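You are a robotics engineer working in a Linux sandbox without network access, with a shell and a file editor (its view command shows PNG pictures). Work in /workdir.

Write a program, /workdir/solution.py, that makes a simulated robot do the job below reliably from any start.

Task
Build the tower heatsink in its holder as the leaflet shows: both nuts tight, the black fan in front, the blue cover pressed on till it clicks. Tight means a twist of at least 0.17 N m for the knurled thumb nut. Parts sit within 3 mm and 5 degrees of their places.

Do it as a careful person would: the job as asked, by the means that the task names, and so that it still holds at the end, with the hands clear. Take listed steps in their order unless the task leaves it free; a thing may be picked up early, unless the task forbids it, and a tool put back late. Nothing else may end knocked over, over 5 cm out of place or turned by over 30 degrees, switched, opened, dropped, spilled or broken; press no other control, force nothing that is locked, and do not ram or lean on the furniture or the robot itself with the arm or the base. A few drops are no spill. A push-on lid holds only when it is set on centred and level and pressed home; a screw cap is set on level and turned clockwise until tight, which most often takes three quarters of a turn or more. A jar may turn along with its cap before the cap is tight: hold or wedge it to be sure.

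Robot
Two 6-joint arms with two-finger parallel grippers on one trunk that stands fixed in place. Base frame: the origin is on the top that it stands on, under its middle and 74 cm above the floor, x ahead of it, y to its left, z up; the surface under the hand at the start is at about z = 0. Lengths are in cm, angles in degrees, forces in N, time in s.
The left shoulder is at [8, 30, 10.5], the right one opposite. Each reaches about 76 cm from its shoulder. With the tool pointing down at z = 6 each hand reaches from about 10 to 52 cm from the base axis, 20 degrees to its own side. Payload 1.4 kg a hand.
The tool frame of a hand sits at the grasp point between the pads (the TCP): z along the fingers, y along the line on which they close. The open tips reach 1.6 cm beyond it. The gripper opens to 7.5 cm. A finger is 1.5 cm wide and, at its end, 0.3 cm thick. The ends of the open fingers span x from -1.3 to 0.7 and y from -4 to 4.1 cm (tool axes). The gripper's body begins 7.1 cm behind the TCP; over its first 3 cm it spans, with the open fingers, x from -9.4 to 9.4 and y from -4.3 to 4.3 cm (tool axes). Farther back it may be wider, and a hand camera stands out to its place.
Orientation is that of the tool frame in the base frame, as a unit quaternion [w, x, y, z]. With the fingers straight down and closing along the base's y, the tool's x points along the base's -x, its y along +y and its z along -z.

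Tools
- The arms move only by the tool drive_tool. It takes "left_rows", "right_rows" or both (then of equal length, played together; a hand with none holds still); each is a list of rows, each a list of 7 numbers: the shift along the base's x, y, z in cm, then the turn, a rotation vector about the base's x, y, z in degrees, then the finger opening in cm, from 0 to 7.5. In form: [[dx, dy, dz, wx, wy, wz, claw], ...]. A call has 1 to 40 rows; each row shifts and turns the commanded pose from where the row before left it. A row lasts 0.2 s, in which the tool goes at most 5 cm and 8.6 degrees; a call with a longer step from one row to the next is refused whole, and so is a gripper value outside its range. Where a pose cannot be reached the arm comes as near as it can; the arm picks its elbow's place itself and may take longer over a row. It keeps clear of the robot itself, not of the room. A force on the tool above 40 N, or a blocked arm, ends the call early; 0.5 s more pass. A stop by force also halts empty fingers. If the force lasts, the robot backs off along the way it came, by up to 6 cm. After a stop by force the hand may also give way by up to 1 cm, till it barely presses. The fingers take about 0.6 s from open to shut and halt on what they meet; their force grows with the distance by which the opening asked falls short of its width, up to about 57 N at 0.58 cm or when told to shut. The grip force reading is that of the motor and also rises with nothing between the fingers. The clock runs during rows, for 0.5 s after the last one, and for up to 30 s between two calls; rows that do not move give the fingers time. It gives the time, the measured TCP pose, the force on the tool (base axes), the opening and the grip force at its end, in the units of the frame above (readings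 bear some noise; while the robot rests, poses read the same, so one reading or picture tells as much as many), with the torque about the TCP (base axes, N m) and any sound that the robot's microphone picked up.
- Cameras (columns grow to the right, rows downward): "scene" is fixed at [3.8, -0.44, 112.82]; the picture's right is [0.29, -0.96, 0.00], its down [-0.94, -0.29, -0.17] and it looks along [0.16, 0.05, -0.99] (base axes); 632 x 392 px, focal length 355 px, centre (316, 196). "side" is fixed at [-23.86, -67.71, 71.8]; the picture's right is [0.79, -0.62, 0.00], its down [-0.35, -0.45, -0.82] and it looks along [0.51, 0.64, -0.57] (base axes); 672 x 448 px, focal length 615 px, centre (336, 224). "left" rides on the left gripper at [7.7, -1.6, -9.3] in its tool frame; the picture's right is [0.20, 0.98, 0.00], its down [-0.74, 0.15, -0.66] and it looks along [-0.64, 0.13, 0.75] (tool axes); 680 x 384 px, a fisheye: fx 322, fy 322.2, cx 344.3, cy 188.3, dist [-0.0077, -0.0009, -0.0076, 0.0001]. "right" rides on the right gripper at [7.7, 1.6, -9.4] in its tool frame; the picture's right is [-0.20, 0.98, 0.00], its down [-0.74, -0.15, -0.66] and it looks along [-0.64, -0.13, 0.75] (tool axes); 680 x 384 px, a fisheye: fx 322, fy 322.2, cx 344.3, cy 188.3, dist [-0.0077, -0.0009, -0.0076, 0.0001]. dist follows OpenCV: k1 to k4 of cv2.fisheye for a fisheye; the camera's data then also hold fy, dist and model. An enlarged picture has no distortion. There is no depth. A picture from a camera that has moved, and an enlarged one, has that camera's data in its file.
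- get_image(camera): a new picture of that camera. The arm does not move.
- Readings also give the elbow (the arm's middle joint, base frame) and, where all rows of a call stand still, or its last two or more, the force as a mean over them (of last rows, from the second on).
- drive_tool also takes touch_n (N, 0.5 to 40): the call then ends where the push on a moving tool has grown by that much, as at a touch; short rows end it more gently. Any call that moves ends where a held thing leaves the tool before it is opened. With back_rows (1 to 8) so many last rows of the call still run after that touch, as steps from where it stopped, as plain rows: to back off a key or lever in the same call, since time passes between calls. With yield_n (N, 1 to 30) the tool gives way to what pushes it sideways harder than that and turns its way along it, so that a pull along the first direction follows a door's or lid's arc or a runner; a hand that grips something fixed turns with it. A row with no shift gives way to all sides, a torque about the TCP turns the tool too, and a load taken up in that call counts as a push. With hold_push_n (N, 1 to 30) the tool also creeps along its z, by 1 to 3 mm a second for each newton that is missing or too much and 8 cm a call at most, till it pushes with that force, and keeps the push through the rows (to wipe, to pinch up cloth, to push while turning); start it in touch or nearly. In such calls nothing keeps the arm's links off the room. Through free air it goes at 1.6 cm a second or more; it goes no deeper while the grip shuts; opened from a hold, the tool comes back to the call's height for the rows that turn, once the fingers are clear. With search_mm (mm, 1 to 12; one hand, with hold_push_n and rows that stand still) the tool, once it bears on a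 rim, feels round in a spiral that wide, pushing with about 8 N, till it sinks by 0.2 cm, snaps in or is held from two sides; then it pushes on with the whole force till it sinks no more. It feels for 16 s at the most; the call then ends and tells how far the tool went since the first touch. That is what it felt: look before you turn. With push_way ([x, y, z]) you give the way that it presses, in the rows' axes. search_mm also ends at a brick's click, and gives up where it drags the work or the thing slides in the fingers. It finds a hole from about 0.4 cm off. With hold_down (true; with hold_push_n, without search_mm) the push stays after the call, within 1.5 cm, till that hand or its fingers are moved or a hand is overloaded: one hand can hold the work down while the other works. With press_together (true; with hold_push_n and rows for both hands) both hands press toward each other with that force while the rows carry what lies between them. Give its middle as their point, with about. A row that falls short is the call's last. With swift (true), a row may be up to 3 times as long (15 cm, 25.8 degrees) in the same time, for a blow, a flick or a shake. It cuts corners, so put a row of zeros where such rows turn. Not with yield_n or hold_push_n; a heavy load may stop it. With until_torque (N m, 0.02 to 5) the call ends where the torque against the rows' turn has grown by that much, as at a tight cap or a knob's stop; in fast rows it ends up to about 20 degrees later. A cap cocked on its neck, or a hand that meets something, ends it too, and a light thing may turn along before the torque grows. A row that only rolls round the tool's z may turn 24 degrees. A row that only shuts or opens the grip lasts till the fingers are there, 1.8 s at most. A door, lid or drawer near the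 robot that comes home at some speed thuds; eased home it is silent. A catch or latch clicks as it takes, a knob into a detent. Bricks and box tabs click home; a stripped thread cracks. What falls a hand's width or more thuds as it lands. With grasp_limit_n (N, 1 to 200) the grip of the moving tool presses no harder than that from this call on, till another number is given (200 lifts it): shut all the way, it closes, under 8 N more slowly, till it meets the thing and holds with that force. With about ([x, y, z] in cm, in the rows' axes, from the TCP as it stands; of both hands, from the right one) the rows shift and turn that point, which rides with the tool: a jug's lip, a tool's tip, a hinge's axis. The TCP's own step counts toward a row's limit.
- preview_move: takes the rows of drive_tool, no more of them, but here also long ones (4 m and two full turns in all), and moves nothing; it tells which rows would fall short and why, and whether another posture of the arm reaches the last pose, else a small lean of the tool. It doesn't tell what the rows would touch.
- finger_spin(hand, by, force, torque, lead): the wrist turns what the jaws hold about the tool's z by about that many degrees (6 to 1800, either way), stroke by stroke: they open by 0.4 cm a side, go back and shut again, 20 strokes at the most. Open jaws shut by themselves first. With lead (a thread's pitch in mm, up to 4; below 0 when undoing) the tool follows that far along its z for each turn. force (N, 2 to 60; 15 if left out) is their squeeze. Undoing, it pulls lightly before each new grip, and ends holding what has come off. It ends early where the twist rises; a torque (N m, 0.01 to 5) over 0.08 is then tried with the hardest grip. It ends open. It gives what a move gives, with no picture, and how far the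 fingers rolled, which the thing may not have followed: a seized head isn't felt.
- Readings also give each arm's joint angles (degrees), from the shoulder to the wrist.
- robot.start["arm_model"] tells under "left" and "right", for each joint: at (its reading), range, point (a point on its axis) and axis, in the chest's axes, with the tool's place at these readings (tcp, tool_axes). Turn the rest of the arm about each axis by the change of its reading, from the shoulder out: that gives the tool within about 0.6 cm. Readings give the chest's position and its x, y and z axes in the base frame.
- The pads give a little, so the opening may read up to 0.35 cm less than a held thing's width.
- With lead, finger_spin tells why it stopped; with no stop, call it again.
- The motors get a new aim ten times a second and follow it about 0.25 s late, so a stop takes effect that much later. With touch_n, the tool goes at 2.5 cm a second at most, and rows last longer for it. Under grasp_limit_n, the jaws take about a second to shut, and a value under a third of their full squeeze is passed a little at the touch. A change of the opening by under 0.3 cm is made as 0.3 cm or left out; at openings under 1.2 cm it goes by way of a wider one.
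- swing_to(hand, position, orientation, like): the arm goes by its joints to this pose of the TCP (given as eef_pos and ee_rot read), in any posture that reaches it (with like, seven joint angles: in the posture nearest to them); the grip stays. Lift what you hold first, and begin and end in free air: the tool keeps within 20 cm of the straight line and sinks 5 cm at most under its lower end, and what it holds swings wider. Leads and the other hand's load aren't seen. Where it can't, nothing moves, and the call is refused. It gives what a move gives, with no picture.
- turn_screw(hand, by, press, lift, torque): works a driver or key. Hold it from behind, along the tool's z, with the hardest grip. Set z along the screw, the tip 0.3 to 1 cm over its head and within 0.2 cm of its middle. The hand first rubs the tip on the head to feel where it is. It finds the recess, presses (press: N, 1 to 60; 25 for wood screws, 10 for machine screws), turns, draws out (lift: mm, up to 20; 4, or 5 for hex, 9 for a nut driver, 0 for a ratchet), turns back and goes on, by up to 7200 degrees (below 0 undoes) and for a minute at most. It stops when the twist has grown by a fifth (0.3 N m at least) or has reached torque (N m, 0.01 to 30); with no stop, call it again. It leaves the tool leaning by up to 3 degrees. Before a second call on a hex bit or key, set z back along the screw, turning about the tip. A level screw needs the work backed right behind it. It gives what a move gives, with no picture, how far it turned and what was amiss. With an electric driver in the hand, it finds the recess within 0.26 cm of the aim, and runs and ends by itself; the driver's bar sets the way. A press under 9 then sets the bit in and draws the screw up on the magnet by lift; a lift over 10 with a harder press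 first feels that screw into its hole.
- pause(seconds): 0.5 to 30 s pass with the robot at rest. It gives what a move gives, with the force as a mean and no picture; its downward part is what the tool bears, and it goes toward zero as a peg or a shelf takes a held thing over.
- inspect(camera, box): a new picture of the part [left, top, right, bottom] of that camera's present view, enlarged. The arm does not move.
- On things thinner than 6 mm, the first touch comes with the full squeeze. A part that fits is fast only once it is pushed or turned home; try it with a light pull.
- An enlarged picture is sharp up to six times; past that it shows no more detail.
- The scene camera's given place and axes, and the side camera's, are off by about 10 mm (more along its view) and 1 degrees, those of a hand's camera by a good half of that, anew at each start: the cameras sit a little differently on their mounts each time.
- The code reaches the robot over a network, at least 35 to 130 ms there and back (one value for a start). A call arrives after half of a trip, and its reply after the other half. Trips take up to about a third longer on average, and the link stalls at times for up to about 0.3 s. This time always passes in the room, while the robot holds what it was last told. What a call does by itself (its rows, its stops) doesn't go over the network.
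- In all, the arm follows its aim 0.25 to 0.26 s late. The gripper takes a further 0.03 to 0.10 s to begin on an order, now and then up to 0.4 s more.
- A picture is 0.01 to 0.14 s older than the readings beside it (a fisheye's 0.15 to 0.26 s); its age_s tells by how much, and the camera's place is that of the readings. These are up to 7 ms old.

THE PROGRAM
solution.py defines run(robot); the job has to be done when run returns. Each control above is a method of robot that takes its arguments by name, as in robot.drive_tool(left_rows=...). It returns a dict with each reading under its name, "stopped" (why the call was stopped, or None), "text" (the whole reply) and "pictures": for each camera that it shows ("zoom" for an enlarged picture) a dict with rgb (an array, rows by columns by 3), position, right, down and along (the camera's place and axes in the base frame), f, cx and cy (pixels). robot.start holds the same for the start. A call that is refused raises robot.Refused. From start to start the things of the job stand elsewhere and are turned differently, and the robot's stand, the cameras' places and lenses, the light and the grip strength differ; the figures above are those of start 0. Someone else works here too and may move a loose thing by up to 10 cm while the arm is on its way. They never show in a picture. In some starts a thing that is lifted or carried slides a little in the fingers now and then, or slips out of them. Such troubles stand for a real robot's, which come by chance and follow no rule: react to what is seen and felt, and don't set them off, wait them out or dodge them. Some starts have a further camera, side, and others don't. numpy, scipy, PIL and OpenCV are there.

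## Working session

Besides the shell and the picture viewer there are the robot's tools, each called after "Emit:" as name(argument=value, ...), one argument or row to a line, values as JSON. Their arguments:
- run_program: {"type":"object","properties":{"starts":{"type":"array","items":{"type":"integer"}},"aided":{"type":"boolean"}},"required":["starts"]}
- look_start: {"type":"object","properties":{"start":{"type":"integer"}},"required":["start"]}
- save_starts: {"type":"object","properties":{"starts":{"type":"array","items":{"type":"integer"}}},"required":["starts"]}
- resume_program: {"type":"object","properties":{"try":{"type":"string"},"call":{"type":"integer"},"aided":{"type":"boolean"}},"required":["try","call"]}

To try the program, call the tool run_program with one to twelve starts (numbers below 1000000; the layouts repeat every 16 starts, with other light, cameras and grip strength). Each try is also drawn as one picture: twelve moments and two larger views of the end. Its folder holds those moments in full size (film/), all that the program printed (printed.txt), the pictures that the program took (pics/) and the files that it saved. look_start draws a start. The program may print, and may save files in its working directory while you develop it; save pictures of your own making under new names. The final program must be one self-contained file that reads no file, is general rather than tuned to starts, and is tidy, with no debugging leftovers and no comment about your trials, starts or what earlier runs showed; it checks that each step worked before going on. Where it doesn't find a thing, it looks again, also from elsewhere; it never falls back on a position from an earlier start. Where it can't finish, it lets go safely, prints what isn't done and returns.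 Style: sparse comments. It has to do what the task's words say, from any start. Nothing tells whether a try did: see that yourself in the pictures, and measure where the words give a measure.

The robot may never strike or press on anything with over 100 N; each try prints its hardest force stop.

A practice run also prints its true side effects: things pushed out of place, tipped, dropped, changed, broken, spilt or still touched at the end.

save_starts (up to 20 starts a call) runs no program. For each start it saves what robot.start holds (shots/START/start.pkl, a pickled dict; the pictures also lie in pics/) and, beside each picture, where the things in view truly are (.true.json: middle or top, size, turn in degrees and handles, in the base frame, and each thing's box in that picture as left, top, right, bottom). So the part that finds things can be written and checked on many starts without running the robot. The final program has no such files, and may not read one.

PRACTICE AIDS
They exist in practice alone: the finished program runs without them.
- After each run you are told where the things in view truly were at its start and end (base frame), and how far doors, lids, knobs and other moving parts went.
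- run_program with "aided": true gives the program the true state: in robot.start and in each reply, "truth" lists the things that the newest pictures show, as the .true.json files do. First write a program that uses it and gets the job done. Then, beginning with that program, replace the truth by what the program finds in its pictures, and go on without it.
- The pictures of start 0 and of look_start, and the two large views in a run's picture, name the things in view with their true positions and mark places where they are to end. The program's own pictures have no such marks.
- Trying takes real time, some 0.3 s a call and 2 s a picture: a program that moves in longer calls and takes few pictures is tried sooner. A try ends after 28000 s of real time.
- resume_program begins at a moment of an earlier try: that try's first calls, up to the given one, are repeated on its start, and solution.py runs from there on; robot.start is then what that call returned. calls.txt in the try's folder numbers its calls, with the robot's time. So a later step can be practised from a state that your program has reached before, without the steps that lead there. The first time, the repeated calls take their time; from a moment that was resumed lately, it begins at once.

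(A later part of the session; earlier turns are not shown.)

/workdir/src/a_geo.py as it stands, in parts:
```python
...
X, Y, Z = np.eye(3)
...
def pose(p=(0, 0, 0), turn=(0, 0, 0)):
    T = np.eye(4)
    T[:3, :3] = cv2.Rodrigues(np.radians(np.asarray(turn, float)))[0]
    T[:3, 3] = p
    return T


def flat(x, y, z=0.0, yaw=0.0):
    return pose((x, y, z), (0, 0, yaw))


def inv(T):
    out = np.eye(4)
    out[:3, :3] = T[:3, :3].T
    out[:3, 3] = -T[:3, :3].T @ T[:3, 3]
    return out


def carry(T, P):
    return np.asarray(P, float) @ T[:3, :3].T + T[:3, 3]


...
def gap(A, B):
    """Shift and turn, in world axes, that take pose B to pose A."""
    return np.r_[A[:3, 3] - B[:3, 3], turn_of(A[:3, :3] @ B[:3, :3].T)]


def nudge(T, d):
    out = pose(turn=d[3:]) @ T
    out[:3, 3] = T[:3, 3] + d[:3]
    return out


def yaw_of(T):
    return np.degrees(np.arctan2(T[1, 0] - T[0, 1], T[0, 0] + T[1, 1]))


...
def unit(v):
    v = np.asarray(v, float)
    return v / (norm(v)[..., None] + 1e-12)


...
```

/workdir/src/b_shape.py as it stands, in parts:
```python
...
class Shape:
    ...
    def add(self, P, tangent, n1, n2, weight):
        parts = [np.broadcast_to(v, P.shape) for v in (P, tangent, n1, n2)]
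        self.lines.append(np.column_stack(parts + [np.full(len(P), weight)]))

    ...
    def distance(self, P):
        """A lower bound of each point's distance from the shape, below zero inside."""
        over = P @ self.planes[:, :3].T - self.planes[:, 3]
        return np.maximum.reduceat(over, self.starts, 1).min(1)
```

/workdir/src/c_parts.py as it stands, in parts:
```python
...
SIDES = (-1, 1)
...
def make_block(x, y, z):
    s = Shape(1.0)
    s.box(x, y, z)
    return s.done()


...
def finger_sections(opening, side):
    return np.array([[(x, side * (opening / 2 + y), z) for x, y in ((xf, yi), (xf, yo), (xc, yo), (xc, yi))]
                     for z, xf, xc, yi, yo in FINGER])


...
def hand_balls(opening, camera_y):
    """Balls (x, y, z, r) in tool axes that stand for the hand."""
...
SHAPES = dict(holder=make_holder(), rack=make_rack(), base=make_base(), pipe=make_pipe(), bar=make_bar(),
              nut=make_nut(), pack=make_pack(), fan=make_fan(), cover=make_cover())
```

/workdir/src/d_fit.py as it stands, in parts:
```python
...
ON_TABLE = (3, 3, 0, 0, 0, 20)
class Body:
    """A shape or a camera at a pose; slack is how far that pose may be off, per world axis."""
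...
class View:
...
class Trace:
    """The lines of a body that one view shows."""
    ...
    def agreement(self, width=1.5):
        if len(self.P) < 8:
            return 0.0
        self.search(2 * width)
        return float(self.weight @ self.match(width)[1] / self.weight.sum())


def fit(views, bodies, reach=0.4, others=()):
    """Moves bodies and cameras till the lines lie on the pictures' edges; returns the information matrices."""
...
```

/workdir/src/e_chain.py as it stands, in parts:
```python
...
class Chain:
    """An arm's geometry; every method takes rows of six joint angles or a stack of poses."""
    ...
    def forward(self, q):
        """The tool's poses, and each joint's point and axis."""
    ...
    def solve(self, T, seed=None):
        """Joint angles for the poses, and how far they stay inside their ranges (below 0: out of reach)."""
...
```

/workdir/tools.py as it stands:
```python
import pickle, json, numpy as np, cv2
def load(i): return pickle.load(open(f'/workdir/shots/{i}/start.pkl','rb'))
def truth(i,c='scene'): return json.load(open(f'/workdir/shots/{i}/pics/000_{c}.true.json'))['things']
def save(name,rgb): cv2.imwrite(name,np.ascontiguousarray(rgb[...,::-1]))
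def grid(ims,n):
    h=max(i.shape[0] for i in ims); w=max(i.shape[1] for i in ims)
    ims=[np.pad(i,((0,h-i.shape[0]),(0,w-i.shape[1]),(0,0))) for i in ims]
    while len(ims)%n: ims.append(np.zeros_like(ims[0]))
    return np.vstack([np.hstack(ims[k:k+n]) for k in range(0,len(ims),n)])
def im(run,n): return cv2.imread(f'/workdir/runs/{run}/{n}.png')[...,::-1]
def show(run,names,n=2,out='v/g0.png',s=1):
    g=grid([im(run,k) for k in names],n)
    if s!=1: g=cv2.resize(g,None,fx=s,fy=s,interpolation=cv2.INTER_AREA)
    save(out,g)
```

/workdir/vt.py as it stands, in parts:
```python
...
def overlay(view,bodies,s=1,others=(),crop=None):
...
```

View /workdir/start0/pics/000_side.png

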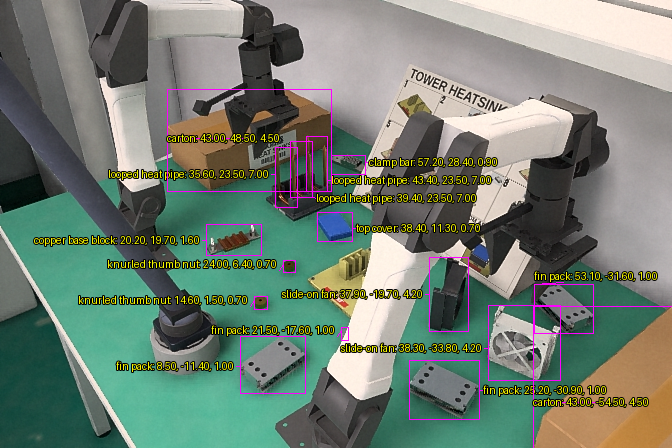

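```bash
cd /workdir && python3 -c "
from vt import *
S=load(0)
print(S.keys())
for h in ('left','right'):
    for k,v in S['arm_model'][h].items(): print(h,k,v)
for t in truth(0): print(t)
"; ls runs; ls v | head -80
```

```text
dict_keys(['stopped', 'text', 't', 'left_eef_pos', 'left_ee_rot', 'left_wrist_force', 'left_ft_torque', 'left_opening', 'left_finger_force', 'left_joint angles', 'left_elbow', 'right_eef_pos', 'right_ee_rot', 'right_wrist_force', 'right_ft_torque', 'right_opening', 'right_finger_force', 'right_joint angles', 'right_elbow', 'chest position', 'chest axes', 'pictures', 'arm_model'])
left at [0.34, 4.2, 0.0, 96.41, 79.52, 89.73, 0.52]
left range [[-148.0, 173.0], [-88.0, 118.0], [0.0, 0.0], [2.0, 175.0], [-88.0, 88.0], [2.0, 178.0], [-118.0, 118.0]]
left point [[6.0, 30.0, -4.09], [8.0, 29.99, 0.0], [8.0, 29.99, 0.0], [9.93, 29.97, 26.33], [35.12, 29.82, 27.72], [39.05, 29.8, 20.31], [35.09, 29.81, 16.79]]
left axis [[0.0, 0.0, -1.0], [0.006, 1.0, 0.0], [0.0, 0.0, 0.0], [0.006, 1.0, 0.0], [0.006, 1.0, 0.0], [1.0, -0.006, -0.0022], [0.0022, 0.0046, 1.0]]
left slides [False, False, False, False, False, False, False]
left tcp [30.66, 29.74, 3.7]
left tool_axes [[-1.0, -0.0032, 0.0022], [-0.0032, 1.0, -0.0046], [-0.0022, -0.0046, -1.0]]
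right at [0.25, 24.87, 0.0, 72.69, 82.58, 89.78, 0.16]
right range [[-148.0, 173.0], [-88.0, 118.0], [0.0, 0.0], [2.0, 175.0], [-88.0, 88.0], [2.0, 178.0], [-118.0, 118.0]]
right point [[6.0, -30.0, -4.09], [8.0, -29.99, 0.0], [8.0, -29.99, 0.0], [19.1, -29.94, 23.96], [44.18, -29.83, 26.68], [48.11, -29.81, 19.27], [44.15, -29.82, 15.75]]
right axis [[0.0, 0.0, 1.0], [-0.0044, 1.0, 0.0], [0.0, 0.0, 0.0], [-0.0044, 1.0, 0.0], [-0.0044, 1.0, 0.0], [-1.0, -0.0044, 0.0025], [-0.0025, 0.0039, -1.0]]
right slides [False, False, False, False, False, False, False]
right tcp [39.72, -29.77, 2.66]
right tool_axes [[-1.0, -0.0016, 0.0025], [-0.0016, 1.0, 0.0039], [-0.0025, 0.0039, -1.0]]
{'name': 'copper base block', 'centre': [20.2, 19.7, 1.6], 'size': [3.6, 10.4, 3.1], 'yaw': 83.0, 'tilt': 0, 'foot_top_z': [0.0, 3.1], 'box': [263, 176, 283, 209]}
{'name': 'looped heat pipe', 'centre': [35.6, 23.5, 7.0], 'size': [6.8, 0.8, 12.5], 'yaw': -90.0, 'tilt': 1, 'foot_top_z': [0.7, 13.2], 'box': [264, 132, 285, 147]}
{'name': 'looped heat pipe', 'centre': [39.4, 23.5, 7.0], 'size': [6.8, 0.8, 12.5], 'yaw': -90.0, 'tilt': 1, 'foot_top_z': [0.7, 13.2], 'box': [268, 121, 289, 135]}
{'name': 'looped heat pipe', 'centre': [43.4, 23.5, 7.0], 'size': [6.8, 0.8, 12.5], 'yaw': -90.0, 'tilt': 1, 'foot_top_z': [0.7, 13.2], 'box': [270, 104, 293, 124]}
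{'name': 'clamp bar', 'centre': [57.2, 28.4, 0.9], 'size': [2.8, 10.6, 1.8], 'yaw': -167.0, 'tilt': 0, 'foot_top_z': [0.0, 1.8], 'box': [266, 76, 298, 87]}
{'name': 'fin pack', 'centre': [25.2, -30.9, 1.0], 'size': [8.4, 5.2, 2.0], 'yaw': 106.0, 'tilt': 0, 'foot_top_z': [0.0, 2.0], 'box': [418, 214, 447, 231]}
{'name': 'fin pack', 'centre': [8.5, -11.4, 1.0], 'size': [8.4, 5.2, 2.0], 'yaw': 6.0, 'tilt': 0, 'foot_top_z': [0.0, 2.0], 'box': [347, 241, 369, 272]}
{'name': 'fin pack', 'centre': [53.1, -31.6, 1.0], 'size': [8.4, 5.2, 2.0], 'yaw': -105.0, 'tilt': 0, 'foot_top_z': [0.0, 2.0], 'box': [439, 127, 455, 150]}
{'name': 'fin pack', 'centre': [21.5, -17.6, 1.0], 'size': [8.4, 5.2, 2.0], 'yaw': -111.0, 'tilt': 0, 'foot_top_z': [0.0, 2.0], 'box': [372, 207, 404, 236]}
{'name': 'slide-on fan', 'centre': [37.9, -19.7, 4.2], 'size': [9.0, 3.7, 8.3], 'yaw': 29.0, 'tilt': 0, 'foot_top_z': [0.0, 8.3], 'box': [398, 155, 422, 190]}
{'name': 'slide-on fan', 'centre': [38.3, -33.8, 4.2], 'size': [9.0, 3.7, 8.3], 'yaw': -71.0, 'tilt': 0, 'foot_top_z': [0.0, 8.3], 'box': [435, 175, 475, 192]}
{'name': 'knurled thumb nut', 'centre': [14.6, 1.5, 0.7], 'size': [2.2, 2.2, 1.3], 'yaw': 15.0, 'tilt': 0, 'foot_top_z': [0.0, 1.3], 'box': [320, 222, 327, 229]}
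{'name': 'knurled thumb nut', 'centre': [24.0, 6.4, 0.7], 'size': [2.2, 2.2, 1.3], 'yaw': -154.0, 'tilt': 0, 'foot_top_z': [0.0, 1.3], 'box': [313, 189, 320, 196]}
{'name': 'top cover', 'centre': [38.4, 11.3, 0.7], 'size': [7.2, 4.8, 1.4], 'yaw': -107.0, 'tilt': 0, 'foot_top_z': [0.0, 1.4], 'box': [302, 135, 328, 159]}
{'name': 'carton', 'centre': [43.0, 48.5, 4.5], 'size': [34.0, 18.0, 9.0], 'yaw': 0.0, 'tilt': 0, 'foot_top_z': [0.0, 9.0], 'box': [158, 37, 252, 158]}
{'name': 'carton', 'centre': [43.0, -54.5, 4.5], 'size': [34.0, 18.0, 9.0], 'yaw': 0.0, 'tilt': 0, 'foot_top_z': [0.0, 9.0], 'box': [482, 126, 573, 250]}
002_start2
003_start2
004_start2
005_start2
006_start5
007_start2
007_start5
a.png
b.png
c.png
d.png
e.png
g0.png
g1.png
g2.png
h.pkl
k1.pkl
```

```bash
cd /workdir && cat > k3.py <<'EOF'
from vt import *
import sys
OUT=pickle.load(open('v/k1.pkl','rb'))
def torque(C,q):
    T,P,A=C.forward(q)
    # point masses: upper arm mid, forearm mid, wrist, hand
    ms=[((P[:,1]+P[:,2])/2,1.4,2),((P[:,2]+P[:,3])/2,1.0,3),(P[:,4],.4,4),(P[:,5],.4,5),(T[:,:3,3]-6*T[:,:3,2]-4*T[:,:3,0],.6,6)]
    tau=np.zeros((len(T),6))
    for c,m,upto in ms:
        for j in range(upto): tau[:,j]+=(np.cross((c-P[:,j])/100,[0,0,-9.81*m])*A[:,j]).sum(1)
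    return tau
for (st,h),D in OUT.items():
    C=Chain(load(st),h); Hc={2:(30,-5.5,0),5:(35,-10.5,0)}[st]
    D=[d for d in D if d['a']>.5]
    q=np.array([C.solve(d['Tr'],d['q'])[0][0] for d in D]); Tt=np.array([d['Tt'] for d in D]); tau=torque(C,q)
    print(st,h,len(D))
    for name,use in (('off',0),('off+holder',1),('+grav',2),('+mount',3),('+base',4),('+scale',5)):
        def res(x):
            dq=x[:6]+(use>=2)*x[9:15]*tau+(use>=5)*x[27:33]*(q-q.mean(0))/50
            T=C.forward(q+dq)[0]
            if use>=3: T=T@pose(x[15:18],x[18:21])
            if use>=4: T=pose(C.points[0])@pose(x[21:24],x[24:27])@pose(-C.points[0])@T
            if use>=1: T=pose(Hc)@flat(x[6],x[7],0,x[8])@pose(-np.array(Hc))@T
            return np.array([gap(a,b) for a,b in zip(Tt,T)])
        r=least_squares(lambda x:np.r_[(res(x)/[.1,.1,.1,.3,.3,.3]).ravel(),x/np.r_[[3]*6,.5,.5,2,[1]*6,[.2]*3,[1]*3,[.2]*3,[.5]*3,[1]*6]],np.zeros(33),loss='soft_l1')
        e=res(r.x); x=r.x
        print('  %-10s'%name,'mad',np.median(abs(e),0)*1.48,'off',x[:6],'H',x[6:9],'g',x[9:15] if use>=2 else '', x[15:27] if use in(3,4) else '', x[27:] if use==5 else '')
EOF
python3 k3.py
```

```text
2 left 22
  off        mad [0.28 0.73 0.45 1.23 1.54 0.36] off [ 3.98 -3.74  6.22 -5.02 -1.    0.24] H [0. 0. 0.] g   
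  off+holder mad [0.07 0.21 0.08 0.3  0.16 0.22] off [ 0.93  0.88 -0.43 -3.27 -1.42 -4.75] H [-2.82  0.84  1.86] g   
  +grav      mad [0.08 0.17 0.11 0.28 0.11 0.2 ] off [ 0.81  1.54  0.8  -3.26 -1.47 -4.9 ] H [-2.93  0.88  1.88] g [ 0.   -0.06 -0.28 -0.05 -0.36  0.  ]  
  +mount     mad [0.07 0.09 0.09 0.26 0.12 0.3 ] off [ 0.9   1.3   0.1  -3.19 -1.44 -4.23] H [-2.78  0.9   1.77] g [ 0.   -0.04 -0.16  0.1  -0.01  0.  ] [-0.04 -0.12  0.07 -0.01  0.09  0.53  0.    0.    0.    0.    0.    0.  ] 
  +base      mad [0.07 0.07 0.05 0.18 0.14 0.16] off [ 0.91  1.34 -0.17 -3.1  -2.03 -4.03] H [-2.46  0.93  1.71] g [ 0.   -0.06 -0.09  0.07 -0.16  0.  ] [-0.05 -0.09  0.08 -0.03  0.    0.46 -0.08  0.08 -0.01  0.39 -0.62 -0.02] 
  +scale     mad [0.08 0.07 0.05 0.18 0.16 0.13] off [ 0.92  1.34  0.1  -3.31 -1.99 -4.08] H [-2.47  0.9   1.75] g [-0.   -0.05 -0.1  -0.02 -0.    0.  ]  [-0.22 -0.3  -0.31 -0.31  0.01  0.01]
2 right 40
  off        mad [0.15 0.27 0.18 0.46 0.33 0.17] off [ 1.38 -2.75  3.93 -0.02 -1.74  2.8 ] H [0. 0. 0.] g   
  off+holder mad [0.08 0.07 0.12 0.37 0.21 0.13] off [ 0.08  0.23  0.79  0.22 -1.91  0.75] H [-1.45 -0.52 -0.75] g   
  +grav      mad [0.08 0.05 0.07 0.35 0.19 0.12] off [ 0.2  -0.75 -0.65  0.27 -1.9   0.83] H [-1.31 -0.47 -0.79] g [-0.    0.11  0.35 -0.18  0.89  0.  ]  
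  +mount     mad [0.06 0.05 0.07 0.22 0.18 0.15] off [ 0.16 -0.94 -0.42 -0.01 -1.98  0.69] H [-1.25 -0.45 -0.86] g [ 0.    0.13  0.39 -0.01  0.47 -0.  ] [-0.09  0.03 -0.15  0.18 -0.18  0.01  0.    0.    0.    0.    0.    0.  ] 
  +base      mad [0.06 0.05 0.04 0.14 0.11 0.12] off [-0.06  0.03  0.53  0.08 -2.73  0.67] H [-1.07 -0.52 -0.71] g [ 0.    0.06  0.15  0.21  0.92 -0.  ] [-0.1   0.01 -0.09  0.16 -0.21  0.05 -0.08 -0.06 -0.03 -0.28 -0.9  -0.  ] 
  +scale     mad [0.06 0.05 0.05 0.15 0.11 0.14] off [-0.05  0.11  0.58  0.15 -2.76  0.67] H [-1.01 -0.5  -0.72] g [-0.    0.02  0.15  0.27  0.42 -0.  ]  [ 0.17  0.22 -0.14 -0.04 -0.32  0.  ]
5 left 40
  off        mad [0.25 0.49 0.38 0.38 0.59 0.14] off [ 3.6  -1.94  3.28 -1.9   3.54 -0.15] H [0. 0. 0.] g   
  off+holder mad [0.08 0.07 0.07 0.13 0.12 0.17] off [ 2.3   0.49 -0.09 -1.06  2.53 -3.23] H [-1.31  0.49  1.92] g   
  +grav      mad [0.08 0.07 0.06 0.1  0.13 0.17] off [ 2.28  0.54 -1.2  -0.85  2.55 -3.23] H [-1.34  0.5   1.9 ] g [-0.    0.    0.19 -0.25 -0.22 -0.  ]  
  +mount     mad [0.08 0.06 0.06 0.11 0.14 0.18] off [ 2.31  0.33 -0.92 -0.69  2.57 -2.85] H [-1.19  0.47  1.91] g [ 0.    0.01  0.13 -0.11 -0.1  -0.  ] [ 0.03 -0.07  0.08 -0.01 -0.13  0.39  0.    0.    0.    0.    0.    0.  ] 
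  +base      mad [0.09 0.05 0.06 0.1  0.15 0.1 ] off [ 2.22  0.25 -1.19 -0.64  2.3  -2.72] H [-1.06  0.45  1.84] g [-0.    0.02  0.17 -0.13 -0.11 -0.  ] [ 0.04 -0.07  0.09 -0.   -0.15  0.37 -0.08  0.06  0.01  0.23 -0.24 -0.05] 
  +scale     mad [0.08 0.06 0.06 0.08 0.15 0.11] off [ 2.22  0.44 -1.72 -0.82  2.25 -2.72] H [-1.04  0.45  1.85] g [-0.   -0.01  0.32 -0.17  0.18 -0.  ]  [-0.19 -0.07 -0.27 -0.08  0.1  -0.04]
5 right 33
  off        mad [0.15 0.66 0.3  1.1  0.68 0.17] off [ 3.21 -4.9   5.9  -2.89  0.8   2.44] H [0. 0. 0.] g   
  off+holder mad [0.08 0.12 0.08 0.58 0.2  0.16] off [ 0.48  0.74 -0.64 -1.98  0.7  -0.75] H [-3.03 -0.28 -0.46] g   
  +grav      mad [0.07 0.11 0.08 0.48 0.22 0.17] off [ 0.35  0.86 -1.87 -2.    0.7  -0.83] H [-3.19 -0.3  -0.41] g [ 0.    0.03  0.18  0.21 -1.12 -0.  ]  
  +mount     mad [0.05 0.07 0.09 0.3  0.12 0.18] off [ 0.54  0.01 -1.17 -2.41  0.73 -0.73] H [-2.93 -0.25 -0.61] g [-0.    0.06  0.24  0.1  -0.62 -0.  ] [-0.07  0.02 -0.11  0.11  0.29 -0.12  0.    0.    0.    0.    0.    0.  ] 
  +base      mad [0.05 0.07 0.04 0.26 0.13 0.15] off [ 0.56  0.73  0.03 -2.31  0.22 -0.58] H [-2.54 -0.26 -0.52] g [-0.    0.04  0.04  0.3   0.18 -0.  ] [-0.09  0.01 -0.04  0.11  0.25 -0.08 -0.08 -0.04 -0.07  0.03 -1.1   0.02] 
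  +scale     mad [0.06 0.08 0.04 0.25 0.16 0.16] off [ 0.61  0.58 -0.06 -2.18  0.22 -0.64] H [-2.44 -0.24 -0.63] g [ 0.    0.02  0.08  0.13  0.01 -0.  ]  [ 0.18 -0.04 -0.38 -0.51 -0.06 -0.04]
```

```bash
cd /workdir && cat > k4.py <<'EOF'
from vt import *
NAME={'copper base block':('base',90),'clamp bar':('bar',90),'fin pack':('pack',90),'top cover':('cover',90),'knurled thumb nut':('nut',0)}
def bodies_of(st,cam='scene'):
    out=[]
    for t in truth(st,cam):
        if t['name'] in NAME:
            n,dy=NAME[t['name']]; out.append(Body(SHAPES[n],flat(*t['centre'][:2],0,t['yaw']+dy)))
    return out
if __name__=='__main__':
  ims=[]
  for st in range(16):
    S=load(st); v=View(S['pictures']['side']); B=bodies_of(st,'side'); rs=np.random.RandomState(0)
    v.camera.slack=np.array([1.5,1.5,1.5,1,1,1.]); best=(0,0)
    for k in range(8):
        v.camera.T=nudge(v.told,rs.randn(6)*.7*(k>0)); fit([v],B,2.0); fit([v],B,.5); a=np.mean([Trace(v,b).agreement() for b in B])
        if a>best[0]: best=a,v.camera.T
    v.camera.T=best[1]; v.camera.slack*=0
    p=[t['centre'] for t in truth(st,'side')+truth(st) if 'pipe' in t['name']]; p0=min(x[0] for x in p); Hc=np.array([p0-5.6,p[0][1]-29]); bh=(0,0)
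    for dx in (-3,-1.5,0,1.5,3,4.5):
      for dy in (-1,1):
        h=Body(SHAPES['holder'],flat(Hc[0]+dx,Hc[1]+dy),ON_TABLE); fit([v],[h],1.5); fit([v],[h],.4); a=Trace(v,h).agreement()
        if a>bh[0]: bh=a,h.T
    h.T=bh[1]
    print(st,'%.2f'%best[0],Hc,'holder',h.T[:2,3],'%.1f'%yaw_of(h.T),'%.2f'%bh[0])
    if st in(2,5): ims.append(overlay(v,B+[h])[120:420,150:620])
  save('v/a.png',grid(ims,2))
EOF
python3 k4.py
```

```text
0 0.59 [30.  -5.5] holder [32.27 -5.26] 0.8 0.34
1 0.42 [ 35.  -10.5] holder [ 37.12 -10.85] -0.1 0.40
2 0.64 [30.  -5.5] holder [32.13 -5.18] 1.3 0.30
3 0.56 [ 35.  -10.5] holder [ 37.27 -10.18] 0.6 0.22
4 0.61 [ 35.  -10.5] holder [ 37.24 -10.05] 0.5 0.19
5 0.67 [ 35.  -10.5] holder [ 37.13 -10.66] -0.1 0.57
6 0.55 [ 35.  -10.5] holder [ 37.15 -10.48] -0.1 0.27
7 0.54 [ 35.  -10.5] holder [ 37.17 -10.43] 0.1 0.31
8 0.58 [ 35.  -10.5] holder [ 37.13 -10.39] 0.6 0.29
9 0.62 [ 35.  -10.5] holder [ 37.14 -10.71] -0.3 0.55
10 0.70 [ 35.  -10.5] holder [ 37.05 -10.59] -0.0 0.60
11 0.61 [ 35.  -10.5] holder [ 37.24 -10.38] 0.7 0.27
12 0.69 [ 35.  -10.5] holder [ 37.25 -10.69] -0.5 0.53
13 0.62 [ 35.  -10.5] holder [ 37.44 -10.17] 1.4 0.27
14 0.61 [30.  -5.5] holder [32.06 -5.22] 0.5 0.22
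15 0.55 [ 35.  -10.5] holder [ 37.1  -10.82] -0.4 0.25
```

```bash
cd /workdir && cat > k5.py <<'EOF'
from vt import *
exec(open('k3.py').read().split('for (st,h)')[0])
for st in (2,5):
    S=load(st); Hc={2:(30,-5.5,0),5:(35,-10.5,0)}[st]; A=[]
    for h in ('left','right'):
        C=Chain(S,h); D=[d for d in OUT[st,h] if d['a']>.5]
        q=np.array([C.solve(d['Tr'],d['q'])[0][0] for d in D]); A.append((C,q,np.array([d['Tt'] for d in D]),torque(C,q)))
    for use in ('','g','gm','gmb','gme','gmbe','gml'):
        def res(X):
            out=[]
            for (C,q,Tt,tau),x in zip(A,(X[3:57],X[57:])):
                r=np.radians(q)
                dq=x[:6]+('g' in use)*x[6:12]*tau+('e' in use)*(x[24:30]*np.sin(r)+x[30:36]*np.cos(r))
                p0=C.points.copy()
                if 'l' in use: C.points=p0+x[36:54].reshape(6,3)
                T=C.forward(q+dq)[0]; C.points=p0
                if 'm' in use: T=T@pose(x[12:15],x[15:18])
                if 'b' in use: T=pose(C.points[0])@pose(x[18:21],x[21:24])@pose(-C.points[0])@T
                T=pose(Hc)@inv(flat(Hc[0]+2.15+X[0],Hc[1]+X[1],0,X[2]))@T
                out+= [gap(a,b) for a,b in zip(Tt,T)]
            return np.array(out)
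        sd=np.r_[[3]*6,[1]*6,[.2]*3,[.5]*3,[.2]*3,[.5]*3,[1]*12,[.1]*18]
        r=least_squares(lambda x:np.r_[(res(x)/[.1,.1,.1,.3,.3,.3]).ravel(),x/np.r_[.3,.3,.5,sd,sd]],np.zeros(111),loss='soft_l1')
        e=res(r.x); X=r.x
        print(st,'%-5s'%use,'cost %.0f'%r.cost,'mad',np.median(abs(e),0)*1.48,'H',X[:3])
        for x in (X[3:57],X[57:]): print('      off',x[:6],'g',x[7:11],'m',x[12:18],x[18:24] if 'b' in use else '',x[24:36] if 'e' in use else '')
EOF
time python3 k5.py
```

```text
2       cost 157 mad [0.1  0.11 0.11 0.32 0.2  0.15] H [ 0.54 -0.86 -2.06]
      off [ 0.98  0.68 -0.18 -3.28 -1.45 -4.89] g [ 0.  0. -0. -0.] m [ 0. -0.  0.  0. -0.  0.]  
      off [-2.94  0.14  0.89  0.22 -1.92  0.54] g [0. 0. 0. 0.] m [0. 0. 0. 0. 0. 0.]  
2 g     cost 145 mad [0.09 0.1  0.09 0.33 0.19 0.15] H [ 0.45 -0.94 -2.2 ]
      off [ 1.13  1.01  2.63 -3.44 -1.45 -4.89] g [-0.05 -0.52  0.13 -0.15] m [-0. -0.  0. -0.  0. -0.]  
      off [-2.92 -0.81 -0.54  0.27 -1.91  0.7 ] g [ 0.12  0.34 -0.17  0.96] m [0. 0. 0. 0. 0. 0.]  
2 gm    cost 122 mad [0.07 0.05 0.07 0.22 0.15 0.18] H [ 0.35 -0.95 -2.05]
      off [ 1.13  0.85  1.76 -3.42 -1.45 -4.66] g [-0.03 -0.37  0.19  0.11] m [-0.05 -0.14  0.02 -0.02  0.12  0.13]  
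      off [-2.9  -1.04  0.06 -0.2  -1.98  0.55] g [ 0.14  0.35 -0.    0.43] m [-0.1   0.03 -0.24  0.16 -0.17 -0.  ]  
2 gmb   cost 93 mad [0.07 0.05 0.05 0.15 0.13 0.13] H [ 0.14 -0.51 -1.59]
      off [ 0.82  1.26  0.11 -3.12 -2.03 -4.35] g [-0.05 -0.13  0.11 -0.07] m [-0.06 -0.12  0.07 -0.03  0.01  0.12] [-0.25  0.48 -0.03  0.33 -0.67 -0.02] 
      off [-2.35  0.06  0.42  0.05 -2.71  0.66] g [0.06 0.17 0.19 0.82] m [-0.1   0.01 -0.1   0.16 -0.2   0.01] [ 0.12 -0.07 -0.01 -0.33 -0.84 -0.05] 
2 gme   cost 112 mad [0.09 0.06 0.07 0.17 0.14 0.14] H [ 0.39 -0.86 -1.97]
      off [ 0.91  0.31  0.58 -3.33 -1.52 -4.56] g [-0.07 -0.19  0.2   0.06] m [-0.02 -0.14 -0.07 -0.    0.1   0.13]  [ 0.11 -0.04  0.59 -0.49  0.09 -0.05  0.14  0.84  0.79  0.3   0.03 -0.24]
      off [-2.64 -0.14 -1.08 -0.06 -2.08  0.61] g [ 0.13  0.32 -0.25  0.38] m [-0.1   0.03 -0.11  0.18 -0.19  0.  ]  [-0.17 -0.11  0.83 -0.01  0.1   0.   -0.12 -0.73 -0.19  0.83  0.14 -0.15]
2 gmbe  cost 90 mad [0.07 0.05 0.05 0.16 0.14 0.12] H [ 0.13 -0.56 -1.69]
      off [ 0.66  0.92  0.01 -3.08 -1.89 -4.36] g [-0.06 -0.11  0.06  0.03] m [-0.04 -0.11  0.   -0.03  0.02  0.12] [-0.25  0.4  -0.01  0.2  -0.64 -0.02] [ 0.07 -0.11  0.32 -0.36 -0.06  0.01  0.27  0.5   0.43  0.23  0.03 -0.12]
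      off [-2.35  0.3   0.1  -0.04 -2.64  0.6 ] g [0.02 0.16 0.25 0.44] m [-0.1   0.01 -0.07  0.16 -0.22  0.01] [ 0.12 -0.06 -0.03 -0.37 -0.88 -0.05] [ 0.05  0.24  0.38  0.15 -0.12  0.01 -0.2  -0.13  0.08  0.11  0.28  0.1 ]
2 gml   cost 112 mad [0.06 0.06 0.06 0.21 0.15 0.18] H [ 0.31 -0.81 -1.93]
      off [ 1.    0.89  1.03 -3.56 -1.4  -4.66] g [-0.03 -0.22  0.25 -0.02] m [ 0.01 -0.18 -0.04  0.02  0.07  0.14]  
      off [-2.86 -0.95  0.22  0.1  -1.96  0.51] g [0.14 0.21 0.32 0.36] m [-0.1   0.12 -0.12  0.14 -0.19 -0.04]  
5       cost 147 mad [0.09 0.08 0.09 0.3  0.17 0.14] H [0.75 0.61 0.56]
      off [ 0.13  0.61 -0.26 -1.07  2.63 -2.95] g [-0. -0. -0. -0.] m [ 0.  0. -0. -0.  0. -0.]  
      off [ 0.99  0.84 -0.77 -1.99  0.73 -0.35] g [0. 0. 0. 0.] m [0. 0. 0. 0. 0. 0.]  
5 g     cost 138 mad [0.1  0.08 0.08 0.19 0.18 0.17] H [0.9  0.66 0.66]
      off [-0.04  0.86 -1.83 -0.81  2.63 -3.02] g [-0.01  0.25 -0.26 -0.31] m [0. 0. 0. 0. 0. 0.]  
      off [ 0.9   1.02 -1.99 -1.97  0.71 -0.55] g [ 0.02  0.17  0.16 -1.26] m [0. 0. 0. 0. 0. 0.]  
5 gm    cost 123 mad [0.07 0.07 0.08 0.17 0.18 0.17] H [0.75 0.57 0.67]
      off [ 0.01  0.76 -2.08 -0.72  2.58 -2.86] g [-0.    0.29 -0.27 -0.41] m [-0.01 -0.12  0.06 -0.09  0.04  0.11]  
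      off [ 0.95  0.35 -1.84 -2.16  0.75 -0.5 ] g [ 0.05  0.26  0.13 -0.79] m [-0.07  0.01 -0.02  0.09  0.26 -0.02]  
5 gmb   cost 99 mad [0.07 0.06 0.05 0.16 0.15 0.13] H [0.4  0.22 0.14]
      off [ 0.31  0.29 -1.38 -0.68  2.3  -2.96] g [ 0.01  0.2  -0.17 -0.19] m [ 0.04 -0.09  0.1  -0.   -0.13  0.1 ] [ 0.03 -0.24  0.04  0.3  -0.2  -0.01] 
      off [ 0.23  0.73  0.09 -2.3   0.2  -0.59] g [0.04 0.03 0.31 0.18] m [-0.09  0.01 -0.04  0.11  0.24 -0.02] [-0.18  0.08 -0.07  0.01 -1.12  0.01] 
5 gme   cost 118 mad [0.06 0.06 0.07 0.18 0.15 0.16] H [0.77 0.51 0.62]
      off [-0.04  1.2  -2.72 -0.64  2.34 -2.64] g [-0.02  0.34 -0.07  0.06] m [-0.   -0.1  -0.01 -0.08  0.09  0.1 ]  [-0.25  0.03  0.33 -0.16  0.23 -0.15  0.46 -0.13  0.05 -0.51 -0.2  -0.31]
      off [ 0.57  0.81 -1.9  -2.04 -0.4  -0.51] g [ 0.04  0.37  0.06 -0.46] m [-0.07  0.   -0.07  0.1   0.26 -0.01]  [ 0.15 -0.22 -0.33 -0.25  1.16 -0.06  0.26 -0.36  0.37  0.09 -0.37 -0.06]
5 gmbe  cost 95 mad [0.06 0.06 0.05 0.15 0.16 0.12] H [0.39 0.16 0.1 ]
      off [-0.1   0.86 -2.15 -0.62  2.11 -2.97] g [-0.    0.31 -0.06  0.13] m [ 0.04 -0.09  0.08 -0.   -0.11  0.1 ] [ 0.01 -0.27  0.1   0.28 -0.22  0.  ] [ 0.13 -0.23  0.32 -0.23  0.16 -0.1   0.52 -0.33  0.25 -0.33 -0.13 -0.03]
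      off [ 0.04  0.6   0.09 -1.86 -0.19 -0.63] g [ 0.02  0.07  0.14 -0.01] m [-0.09  0.01 -0.03  0.14  0.23 -0.02] [-0.15  0.11 -0.11 -0.01 -1.08  0.  ] [ 0.23  0.01 -0.12 -0.44  0.4  -0.08 -0.01  0.04  0.37  0.39  0.07  0.02]
5 gml   cost 111 mad [0.07 0.07 0.06 0.15 0.16 0.16] H [0.68 0.4  0.43]
      off [ 0.11  0.65 -1.23 -0.7   2.59 -2.97] g [ 0.01  0.11 -0.09 -0.22] m [-0.03 -0.18  0.09 -0.03 -0.05  0.13]  
      off [ 0.31 -0.01 -1.69 -2.3   0.77 -0.8 ] g [ 0.06  0.33  0.14 -0.75] m [-0.05  0.28 -0.05  0.11  0.28 -0.1 ]  
real	1m31.035s
user	1m55.480s
sys	0m0.105s
```

```bash
cd /workdir
cat > r1.py <<'EOF'
from vt import *
S=load(0); C={h:Chain(S,h) for h in('left','right')}
def tool(p,yaw,pitch): return flat(*p,yaw)@pose(turn=(0,-pitch,0))@np.diag([-1.,1,-1,1])
P=np.arange(-40,61,10)
print('pitch'.ljust(34),' '.join('%3d'%p for p in P))
for name,pts,yaws in (('end+x',[(4,0,2),(4,0,8)],(0,)),('end-x',[(-4,0,2),(-4,0,8)],(180,)),('pipe',[(-1.5,0,11),(1.5,0,11),(1.5,0,16),(-1.5,0,16)],(0,)),('pack',[(0,0,6.5),(0,0,17)],(90,-90)),('fan',[(-4,0,12),(4,0,12),(4,0,22),(-4,0,22)],(90,-90)),('rack',[(3.3,29,10.5),(11.3,29,10.5),(11.3,29,16),(3.3,29,16)],(0,))):
  for H in ((32.2,-5.5,0),(37.2,-10.5,0)):
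    for h in C:
      for yaw in yaws:
        r=[C[h].solve([tool(np.add(H,p),yaw,f) for p in pts])[1].min() for f in P]
        if max(r)>-5: print(('%s %s %s %d'%(name,H[0],h,yaw)).ljust(34),' '.join('%3d'%x if x>-9 else '  .' for x in r))
EOF
python3 r1.py
```

```text
pitch                              -40 -30 -20 -10   0  10  20  30  40  50  60
end+x 32.2 left 0                    .   .   .   .   .   7  21  32  44  46  37
end+x 32.2 right 0                   .   .   .   0  11  23  34  45  54  46  38
end+x 37.2 left 0                    .   .   .   .   .   .   .  16  34  47  39
end+x 37.2 right 0                   .   .   .  -7   8  22  35  48  54  44  35
end-x 32.2 left 180                 11   9   7   4   1  -2  -7   .   .   .   .
end-x 32.2 right 180                 4   2   0  -3  -7   .   .   .   .   .   .
end-x 37.2 left 180                  5   4   3   1  -1   .   .   .   .   .   .
pipe 32.2 left 0                     .   .   .   .   .   .   0  13  23  33  33
pipe 32.2 right 0                    .   .   .   .  -5   6  16  25  34  44  37
pipe 37.2 left 0                     .   .   .   .   .   .   .   .  11  29  35
pipe 37.2 right 0                    .   .   .   .  -8   5  18  30  41  49  40
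pack 32.2 left -90                   .   .   .   .   .   .   6  22  36  50  47
pack 32.2 right 90                   .   .   .   .  -5   4  13  22  30  40  36
pack 32.2 right -90                  0   0  -2  -5   .   .   .   .   .   .   .
pack 37.2 left -90                   .   .   .   .   .   .   .   .  27  45  48
pack 37.2 right 90                   .   .   .   .  -6   1   8  15  21  28  30
pack 37.2 right -90                 15  12   9   6   0  -8   .   .   .   .   .
fan 32.2 left -90                    .   .   .   .   .   .   .   .  17  34  44
fan 32.2 right 90                    .   .   .   .   .   .  -5   5  15  25  34
fan 32.2 right -90                  -3  -4  -7   .   .   .   .   .   .   .   .
fan 37.2 left -90                    .   .   .   .   .   .   .   .   .  21  45
fan 37.2 right 90                    .   .   .   .   .   .   .  -4   4  11  19
fan 37.2 right -90                  11   4  -2   .   .   .   .   .   .   .   .
rack 32.2 left 0                     .   .   .   .   .   7  21  35  44  34  24
rack 37.2 left 0                     .   .   .   .   .   .  14  31  48  45  35
```

```bash
cd /workdir && cat > r2.py <<'EOF'
from vt import *
S=load(0); C={h:Chain(S,h) for h in('left','right')}
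def tool(p,yaw,pitch): return flat(*p,yaw)@pose(turn=(0,-pitch,0))@np.diag([-1.,1,-1,1])
tower=[Body(SHAPES['holder'],flat(0,0)),Body(SHAPES['bar'],flat(0,0,2.0)),Body(make_block((-50,50),(-50,50),(-5,0)),flat(0,0))]+[Body(SHAPES['pipe'],flat(x,0,1.2)) for x in(-1.5,0,1.5)]
def dense(opening,cy):
    B=hand_balls(opening,cy); ex=[]
    for side in SIDES:
        s=finger_sections(opening,side)
        for a,b in zip(s,s[1:]):
            for t in np.linspace(0,1,5):
                c=a+(b-a)*t
                for u in np.linspace(0,1,9): ex+= [np.r_[c[0]+(c[3]-c[0])*u,0],np.r_[c[1]+(c[2]-c[1])*u,0]]
    ex+=[(0.7,y,z,0) for y in np.arange(-4.6,4.7,.4) for z in(-7,-8,-9)]
    return np.vstack([B,ex])
PS=np.arange(-180,180,5)
for sx in(1,-1):
  for H in ((32.2,-5.5,0),(37.2,-10.5,0)):
    for h in C:
      B=dense(3.0,1.6 if h=='right' else -1.6); out=[]
      for f in (-50,-40,-30,-25,-20,-15,-10,-5,0,10):
        T=np.array([flat(4.2*sx,0,3.5,0)@tool((0,0,0),y,f)@pose((0,0,-1.0)) for y in PS])
        cl=np.array([min((b.shape.distance(carry(inv(b.T)@t,B[:,:3]))-B[:,3]).min() for b in tower) for t in T])
        room=np.minimum(C[h].solve(pose(H)@T)[1],C[h].solve(pose(np.add(H,(0,0,2)))@T)[1])
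        ok=(cl>.15)&(room>2); best=(0,0); ok2=np.r_[ok,ok]; run=0
        for i,o in enumerate(ok2):
            run=run+1 if o else 0
            if run>best[0]: best=run,i
        if best[0]: out.append('%d:[%d,%d]'%(f,PS[(best[1]-best[0]+1)%72],PS[best[1]%72]))
      print(sx,H[0],h,' '.join(out))
EOF
python3 r2.py
```

```text
1 32.2 left -20:[40,50] -15:[40,45] -10:[40,40]
1 32.2 right -20:[-50,-30] -15:[-45,-20] -10:[-40,0] -5:[-30,30] 0:[-20,20]
1 37.2 left 
1 37.2 right -20:[-50,-45] -15:[-45,-35] -10:[-40,-25] -5:[-30,20] 0:[-20,20]
-1 32.2 left -20:[175,-135] -15:[-180,-135] -10:[-180,-140] -5:[-180,-150] 0:[-175,-160]
-1 32.2 right -20:[130,175] -15:[135,175] -10:[140,175] -5:[150,170] 0:[160,170]
-1 37.2 left -20:[-180,-155] -15:[-180,-155] -10:[-175,-155] -5:[-175,-155] 0:[-175,-160]
-1 37.2 right -20:[130,165] -15:[135,160] -10:[140,160] -5:[150,160]
```

```bash
cd /workdir && python3 -c "
from vt import *
ims=[load(i)['pictures']['scene']['rgb'] for i in (0,3,5,9)]
save('v/a.png',grid(ims,2))
S=load(3); print({k:v for k,v in S['pictures']['left'].items() if k!='rgb'}); print(S['left_eef_pos'],S['left_ee_rot'],S['left_joint angles'])
for i in range(16):
    S=load(i); print(i,S['left_eef_pos'],S['right_eef_pos'],S['chest position'],S['arm_model']['right']['point'][0])
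"
```

```text
{'position': array([31.94, 28.17, 22.52]), 'right': array([-0.21,  0.98, -0.01]), 'down': array([0.74, 0.16, 0.66]), 'along': array([ 0.64,  0.13, -0.76]), 'f': 322.0, 'cx': 344.3, 'cy': 188.3, 'fy': 322.2, 'dist': array([-0.01, -0.  , -0.01,  0.  ]), 'model': 'fisheye', 'age_s': 0.22}
[39.74, 29.71, 13.27] [-0.001, -0.002, 1.0, -0.003] [0.3, 24.9, 0.0, 72.3, 82.9, 89.7, 0.4]
0 [30.65, 29.73, 14.17] [39.72, -29.77, 13.16] [-0.01, -0.01, 10.5] [6.0, -30.0, -4.09]
1 [39.8, 29.76, 13.16] [39.82, -29.74, 13.08] [0.0, -0.01, 10.5] [6.0, -30.0, -4.09]
2 [30.59, 29.73, 13.17] [39.87, -29.76, 13.08] [-0.01, 0.01, 10.49] [6.0, -30.0, -4.09]
3 [39.74, 29.71, 13.27] [39.81, -29.76, 13.1] [0.01, 0.02, 10.49] [6.0, -30.0, -4.09]
4 [39.94, 29.76, 11.6] [39.77, -29.79, 13.1] [0.0, 0.01, 10.51] [6.0, -30.0, -4.09]
5 [39.83, 29.76, 13.18] [39.74, -29.74, 13.12] [-0.01, -0.0, 10.5] [6.0, -30.0, -4.09]
6 [39.83, 29.79, 13.37] [39.85, -29.79, 13.1] [-0.0, -0.01, 10.51] [6.0, -30.0, -4.09]
7 [39.98, 29.72, 11.69] [39.87, -29.81, 13.11] [-0.01, -0.0, 10.51] [6.0, -30.0, -4.09]
8 [39.95, 29.78, 12.06] [39.88, -29.76, 13.08] [0.02, 0.01, 10.5] [6.0, -30.0, -4.09]
9 [39.87, 29.73, 13.17] [39.82, -29.76, 13.08] [0.01, 0.0, 10.5] [6.0, -30.0, -4.09]
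10 [39.92, 29.72, 11.85] [39.94, -29.75, 13.06] [0.0, 0.01, 10.51] [6.0, -30.0, -4.09]
11 [39.9, 29.79, 12.13] [39.98, -29.76, 13.04] [-0.01, 0.01, 10.48] [6.0, -30.0, -4.09]
12 [39.95, 29.72, 12.14] [39.96, -29.7, 13.07] [0.01, -0.01, 10.49] [6.0, -30.0, -4.09]
13 [39.95, 29.74, 12.16] [39.72, -29.73, 13.16] [0.0, -0.0, 10.5] [6.0, -30.0, -4.09]
14 [30.63, 29.73, 14.2] [39.71, -29.76, 13.15] [0.01, 0.0, 10.51] [6.0, -30.0, -4.09]
15 [39.85, 29.76, 13.46] [39.73, -29.74, 13.19] [-0.01, 0.01, 10.49] [6.0, -30.0, -4.09]
```

View /workdir/v/a.png

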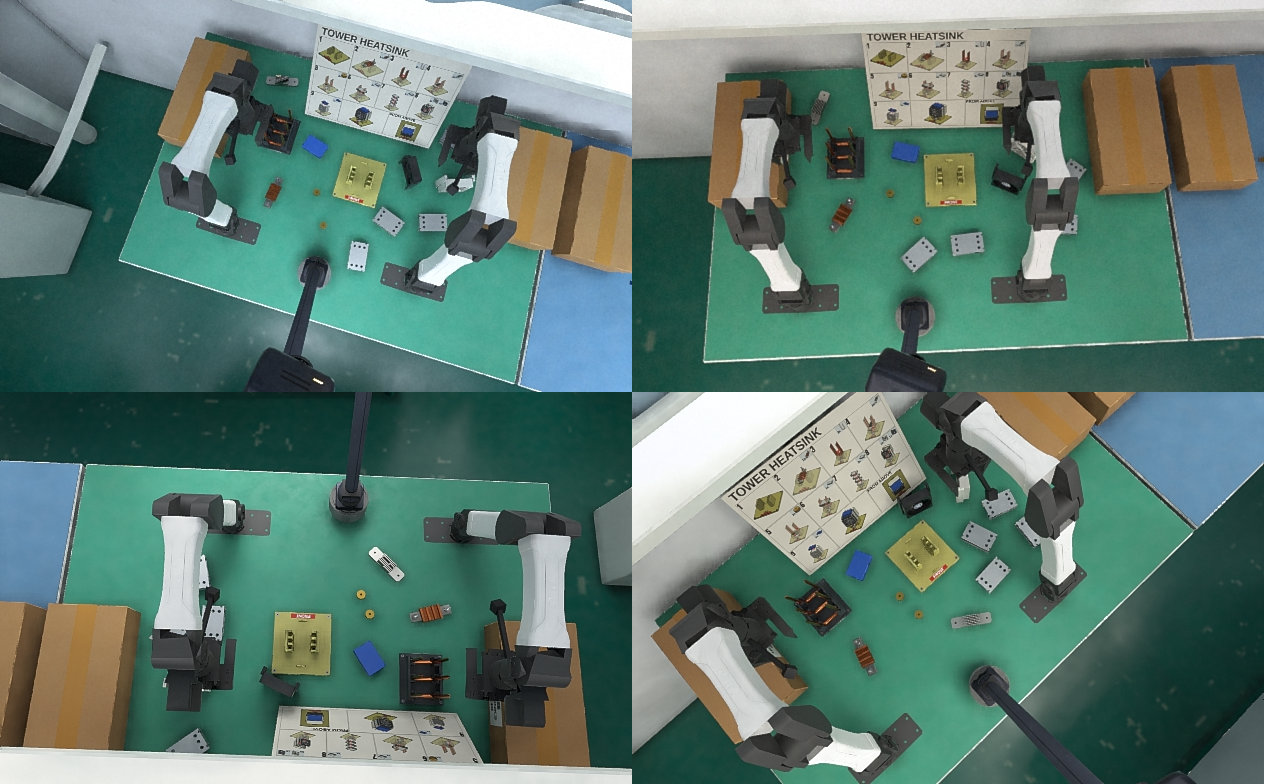

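```bash
cd /workdir && cat > lf.py <<'EOF'
from vt import *
from k4 import bodies_of
import sys
def calib(st,cam):
    S=load(st); v=View(S['pictures'][cam]); B=bodies_of(st,cam); rs=np.random.RandomState(0)
    v.camera.slack=np.array([1.5,1.5,1.5,1,1,1.]); best=(0,0)
    for k in range(10):
        v.camera.T=nudge(v.told,rs.randn(6)*.8*(k>0)); fit([v],B,2.0); fit([v],B,.5); a=np.mean([Trace(v,b).agreement() for b in B])
        if a>best[0]: best=a,v.camera.T
    v.camera.T=best[1]; print(cam,best[0],gap(best[1],v.told)); return v
if __name__=='__main__':
    st=int(sys.argv[1]); V=[calib(st,c) for c in('scene','side')]
    print([t for t in truth(st,'side')+truth(st) if 'cart' not in t['name'] and t['size'][2]>13])
    pickle.dump([v.camera.T for v in V],open('v/cams.pkl','wb'))
    save('v/a.png',grid([v.rgb for v in V],2))
EOF
python3 lf.py 0; cat start0/pics/000_scene.json | head -30; ls start0 start0/pics; grep -il leaflet -r runs/*/*.txt shots/0 | head
```

```text
scene 0.6125068289072115 [ 0.71  0.94 -1.19  0.23 -0.26 -0.16]
side 0.5858674721329892 [ 0.07  0.1   0.22 -0.01  0.29 -0.49]
[]
{"position": [3.8, -0.44, 112.82], "right": [0.2902, -0.957, 0.0], "down": [-0.9437, -0.2862, -0.1657], "along": [0.1586, 0.0481, -0.9862], "f": 355.0, "cx": 316.0, "cy": 196.0, "age_s": 0.061}start0:
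pics

start0/pics:
000_left.json
000_left.png
000_right.json
000_right.png
000_scene.json
000_scene.png
000_side.json
000_side.png
```

View /workdir/v/a.png

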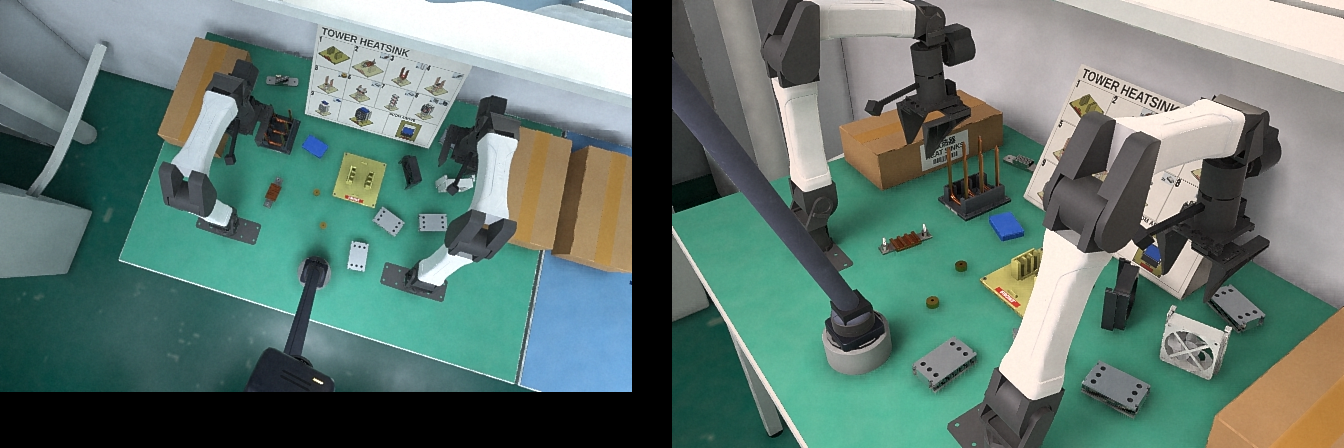

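```bash
cd /workdir && python3 -c "
from vt import *
S=load(0); V=[View(S['pictures'][c]) for c in('scene','side')]
for v,T in zip(V,pickle.load(open('v/cams.pkl','rb'))): v.camera.T=T
def ray(v,u): return unit(v.camera.T[:3,:3]@np.r_[(np.array(u)-v.centre)/v.f,1])
def tri(a,b):
    A=0;B=0
    for v,u in zip(V,(a,b)):
        d=ray(v,u); M=np.eye(3)-np.outer(d,d); A=A+M; B=B+M@v.camera.T[:3,3]
    return np.linalg.solve(A,B)
print(tri((319,24),(410,64)),tri((306,112),(350,197)),tri((440,150),(508,300)))
def on(v,u,z): d=ray(v,u); e=v.camera.T[:3,3]; return e+d*(z-e[2])/d[2]
print('table back',on(V[0],(207,33),0),on(V[0],(565,131),0),on(V[0],(120,260),0),on(V[0],(518,382),0))
for z in (30,35,40,45,50,55): print(z,on(V[0],(400,45),z),on(V[0],(600,108),z),on(V[1],(450,17),z),on(V[1],(660,88),z))
print('pole',on(V[0],(314,272),3),tri((293,358),(5,85)))
print('plates',[on(V[0],u,0) for u in((260,225),(254,245),(387,263),(381,283),(444,300))])
"

```

```text
[63.23 17.54 26.54] [48.59 17.86  0.4 ] [ 46.73 -26.38   3.34]
table back [67.14 59.1   0.  ] [ 67.31 -65.88   0.  ] [-13.72  58.75   0.  ] [-12.88 -66.03   0.  ]
30 [61.07 -4.39 30.  ] [ 58.69 -55.17  30.  ] [84.06 26.37 30.  ] [ 81.89 -24.21  30.  ]
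35 [57.6  -4.09 35.  ] [ 55.37 -51.76  35.  ] [71.23 15.18 35.  ] [ 69.32 -29.38  35.  ]
40 [54.14 -3.79 40.  ] [ 52.05 -48.35  40.  ] [58.39  4.   40.  ] [ 56.74 -34.54  40.  ]
45 [50.67 -3.49 45.  ] [ 48.73 -44.94  45.  ] [45.56 -7.18 45.  ] [ 44.17 -39.71  45.  ]
50 [47.21 -3.19 50.  ] [ 45.41 -41.53  50.  ] [ 32.73 -18.36  50.  ] [ 31.59 -44.87  50.  ]
55 [43.74 -2.89 55.  ] [ 42.09 -38.12  55.  ] [ 19.9  -29.55  55.  ] [ 19.02 -50.03  55.  ]
pole [0.21 0.13 3.  ] [-12.95  -0.37  47.62]
plates [array([ 9.06, 20.57,  0.  ]), array([ 2.59, 20.41,  0.  ]), array([  9.18, -20.69,   0.  ]), array([  2.83, -20.47,   0.  ]), array([  3.47, -40.06,   0.  ])]
```

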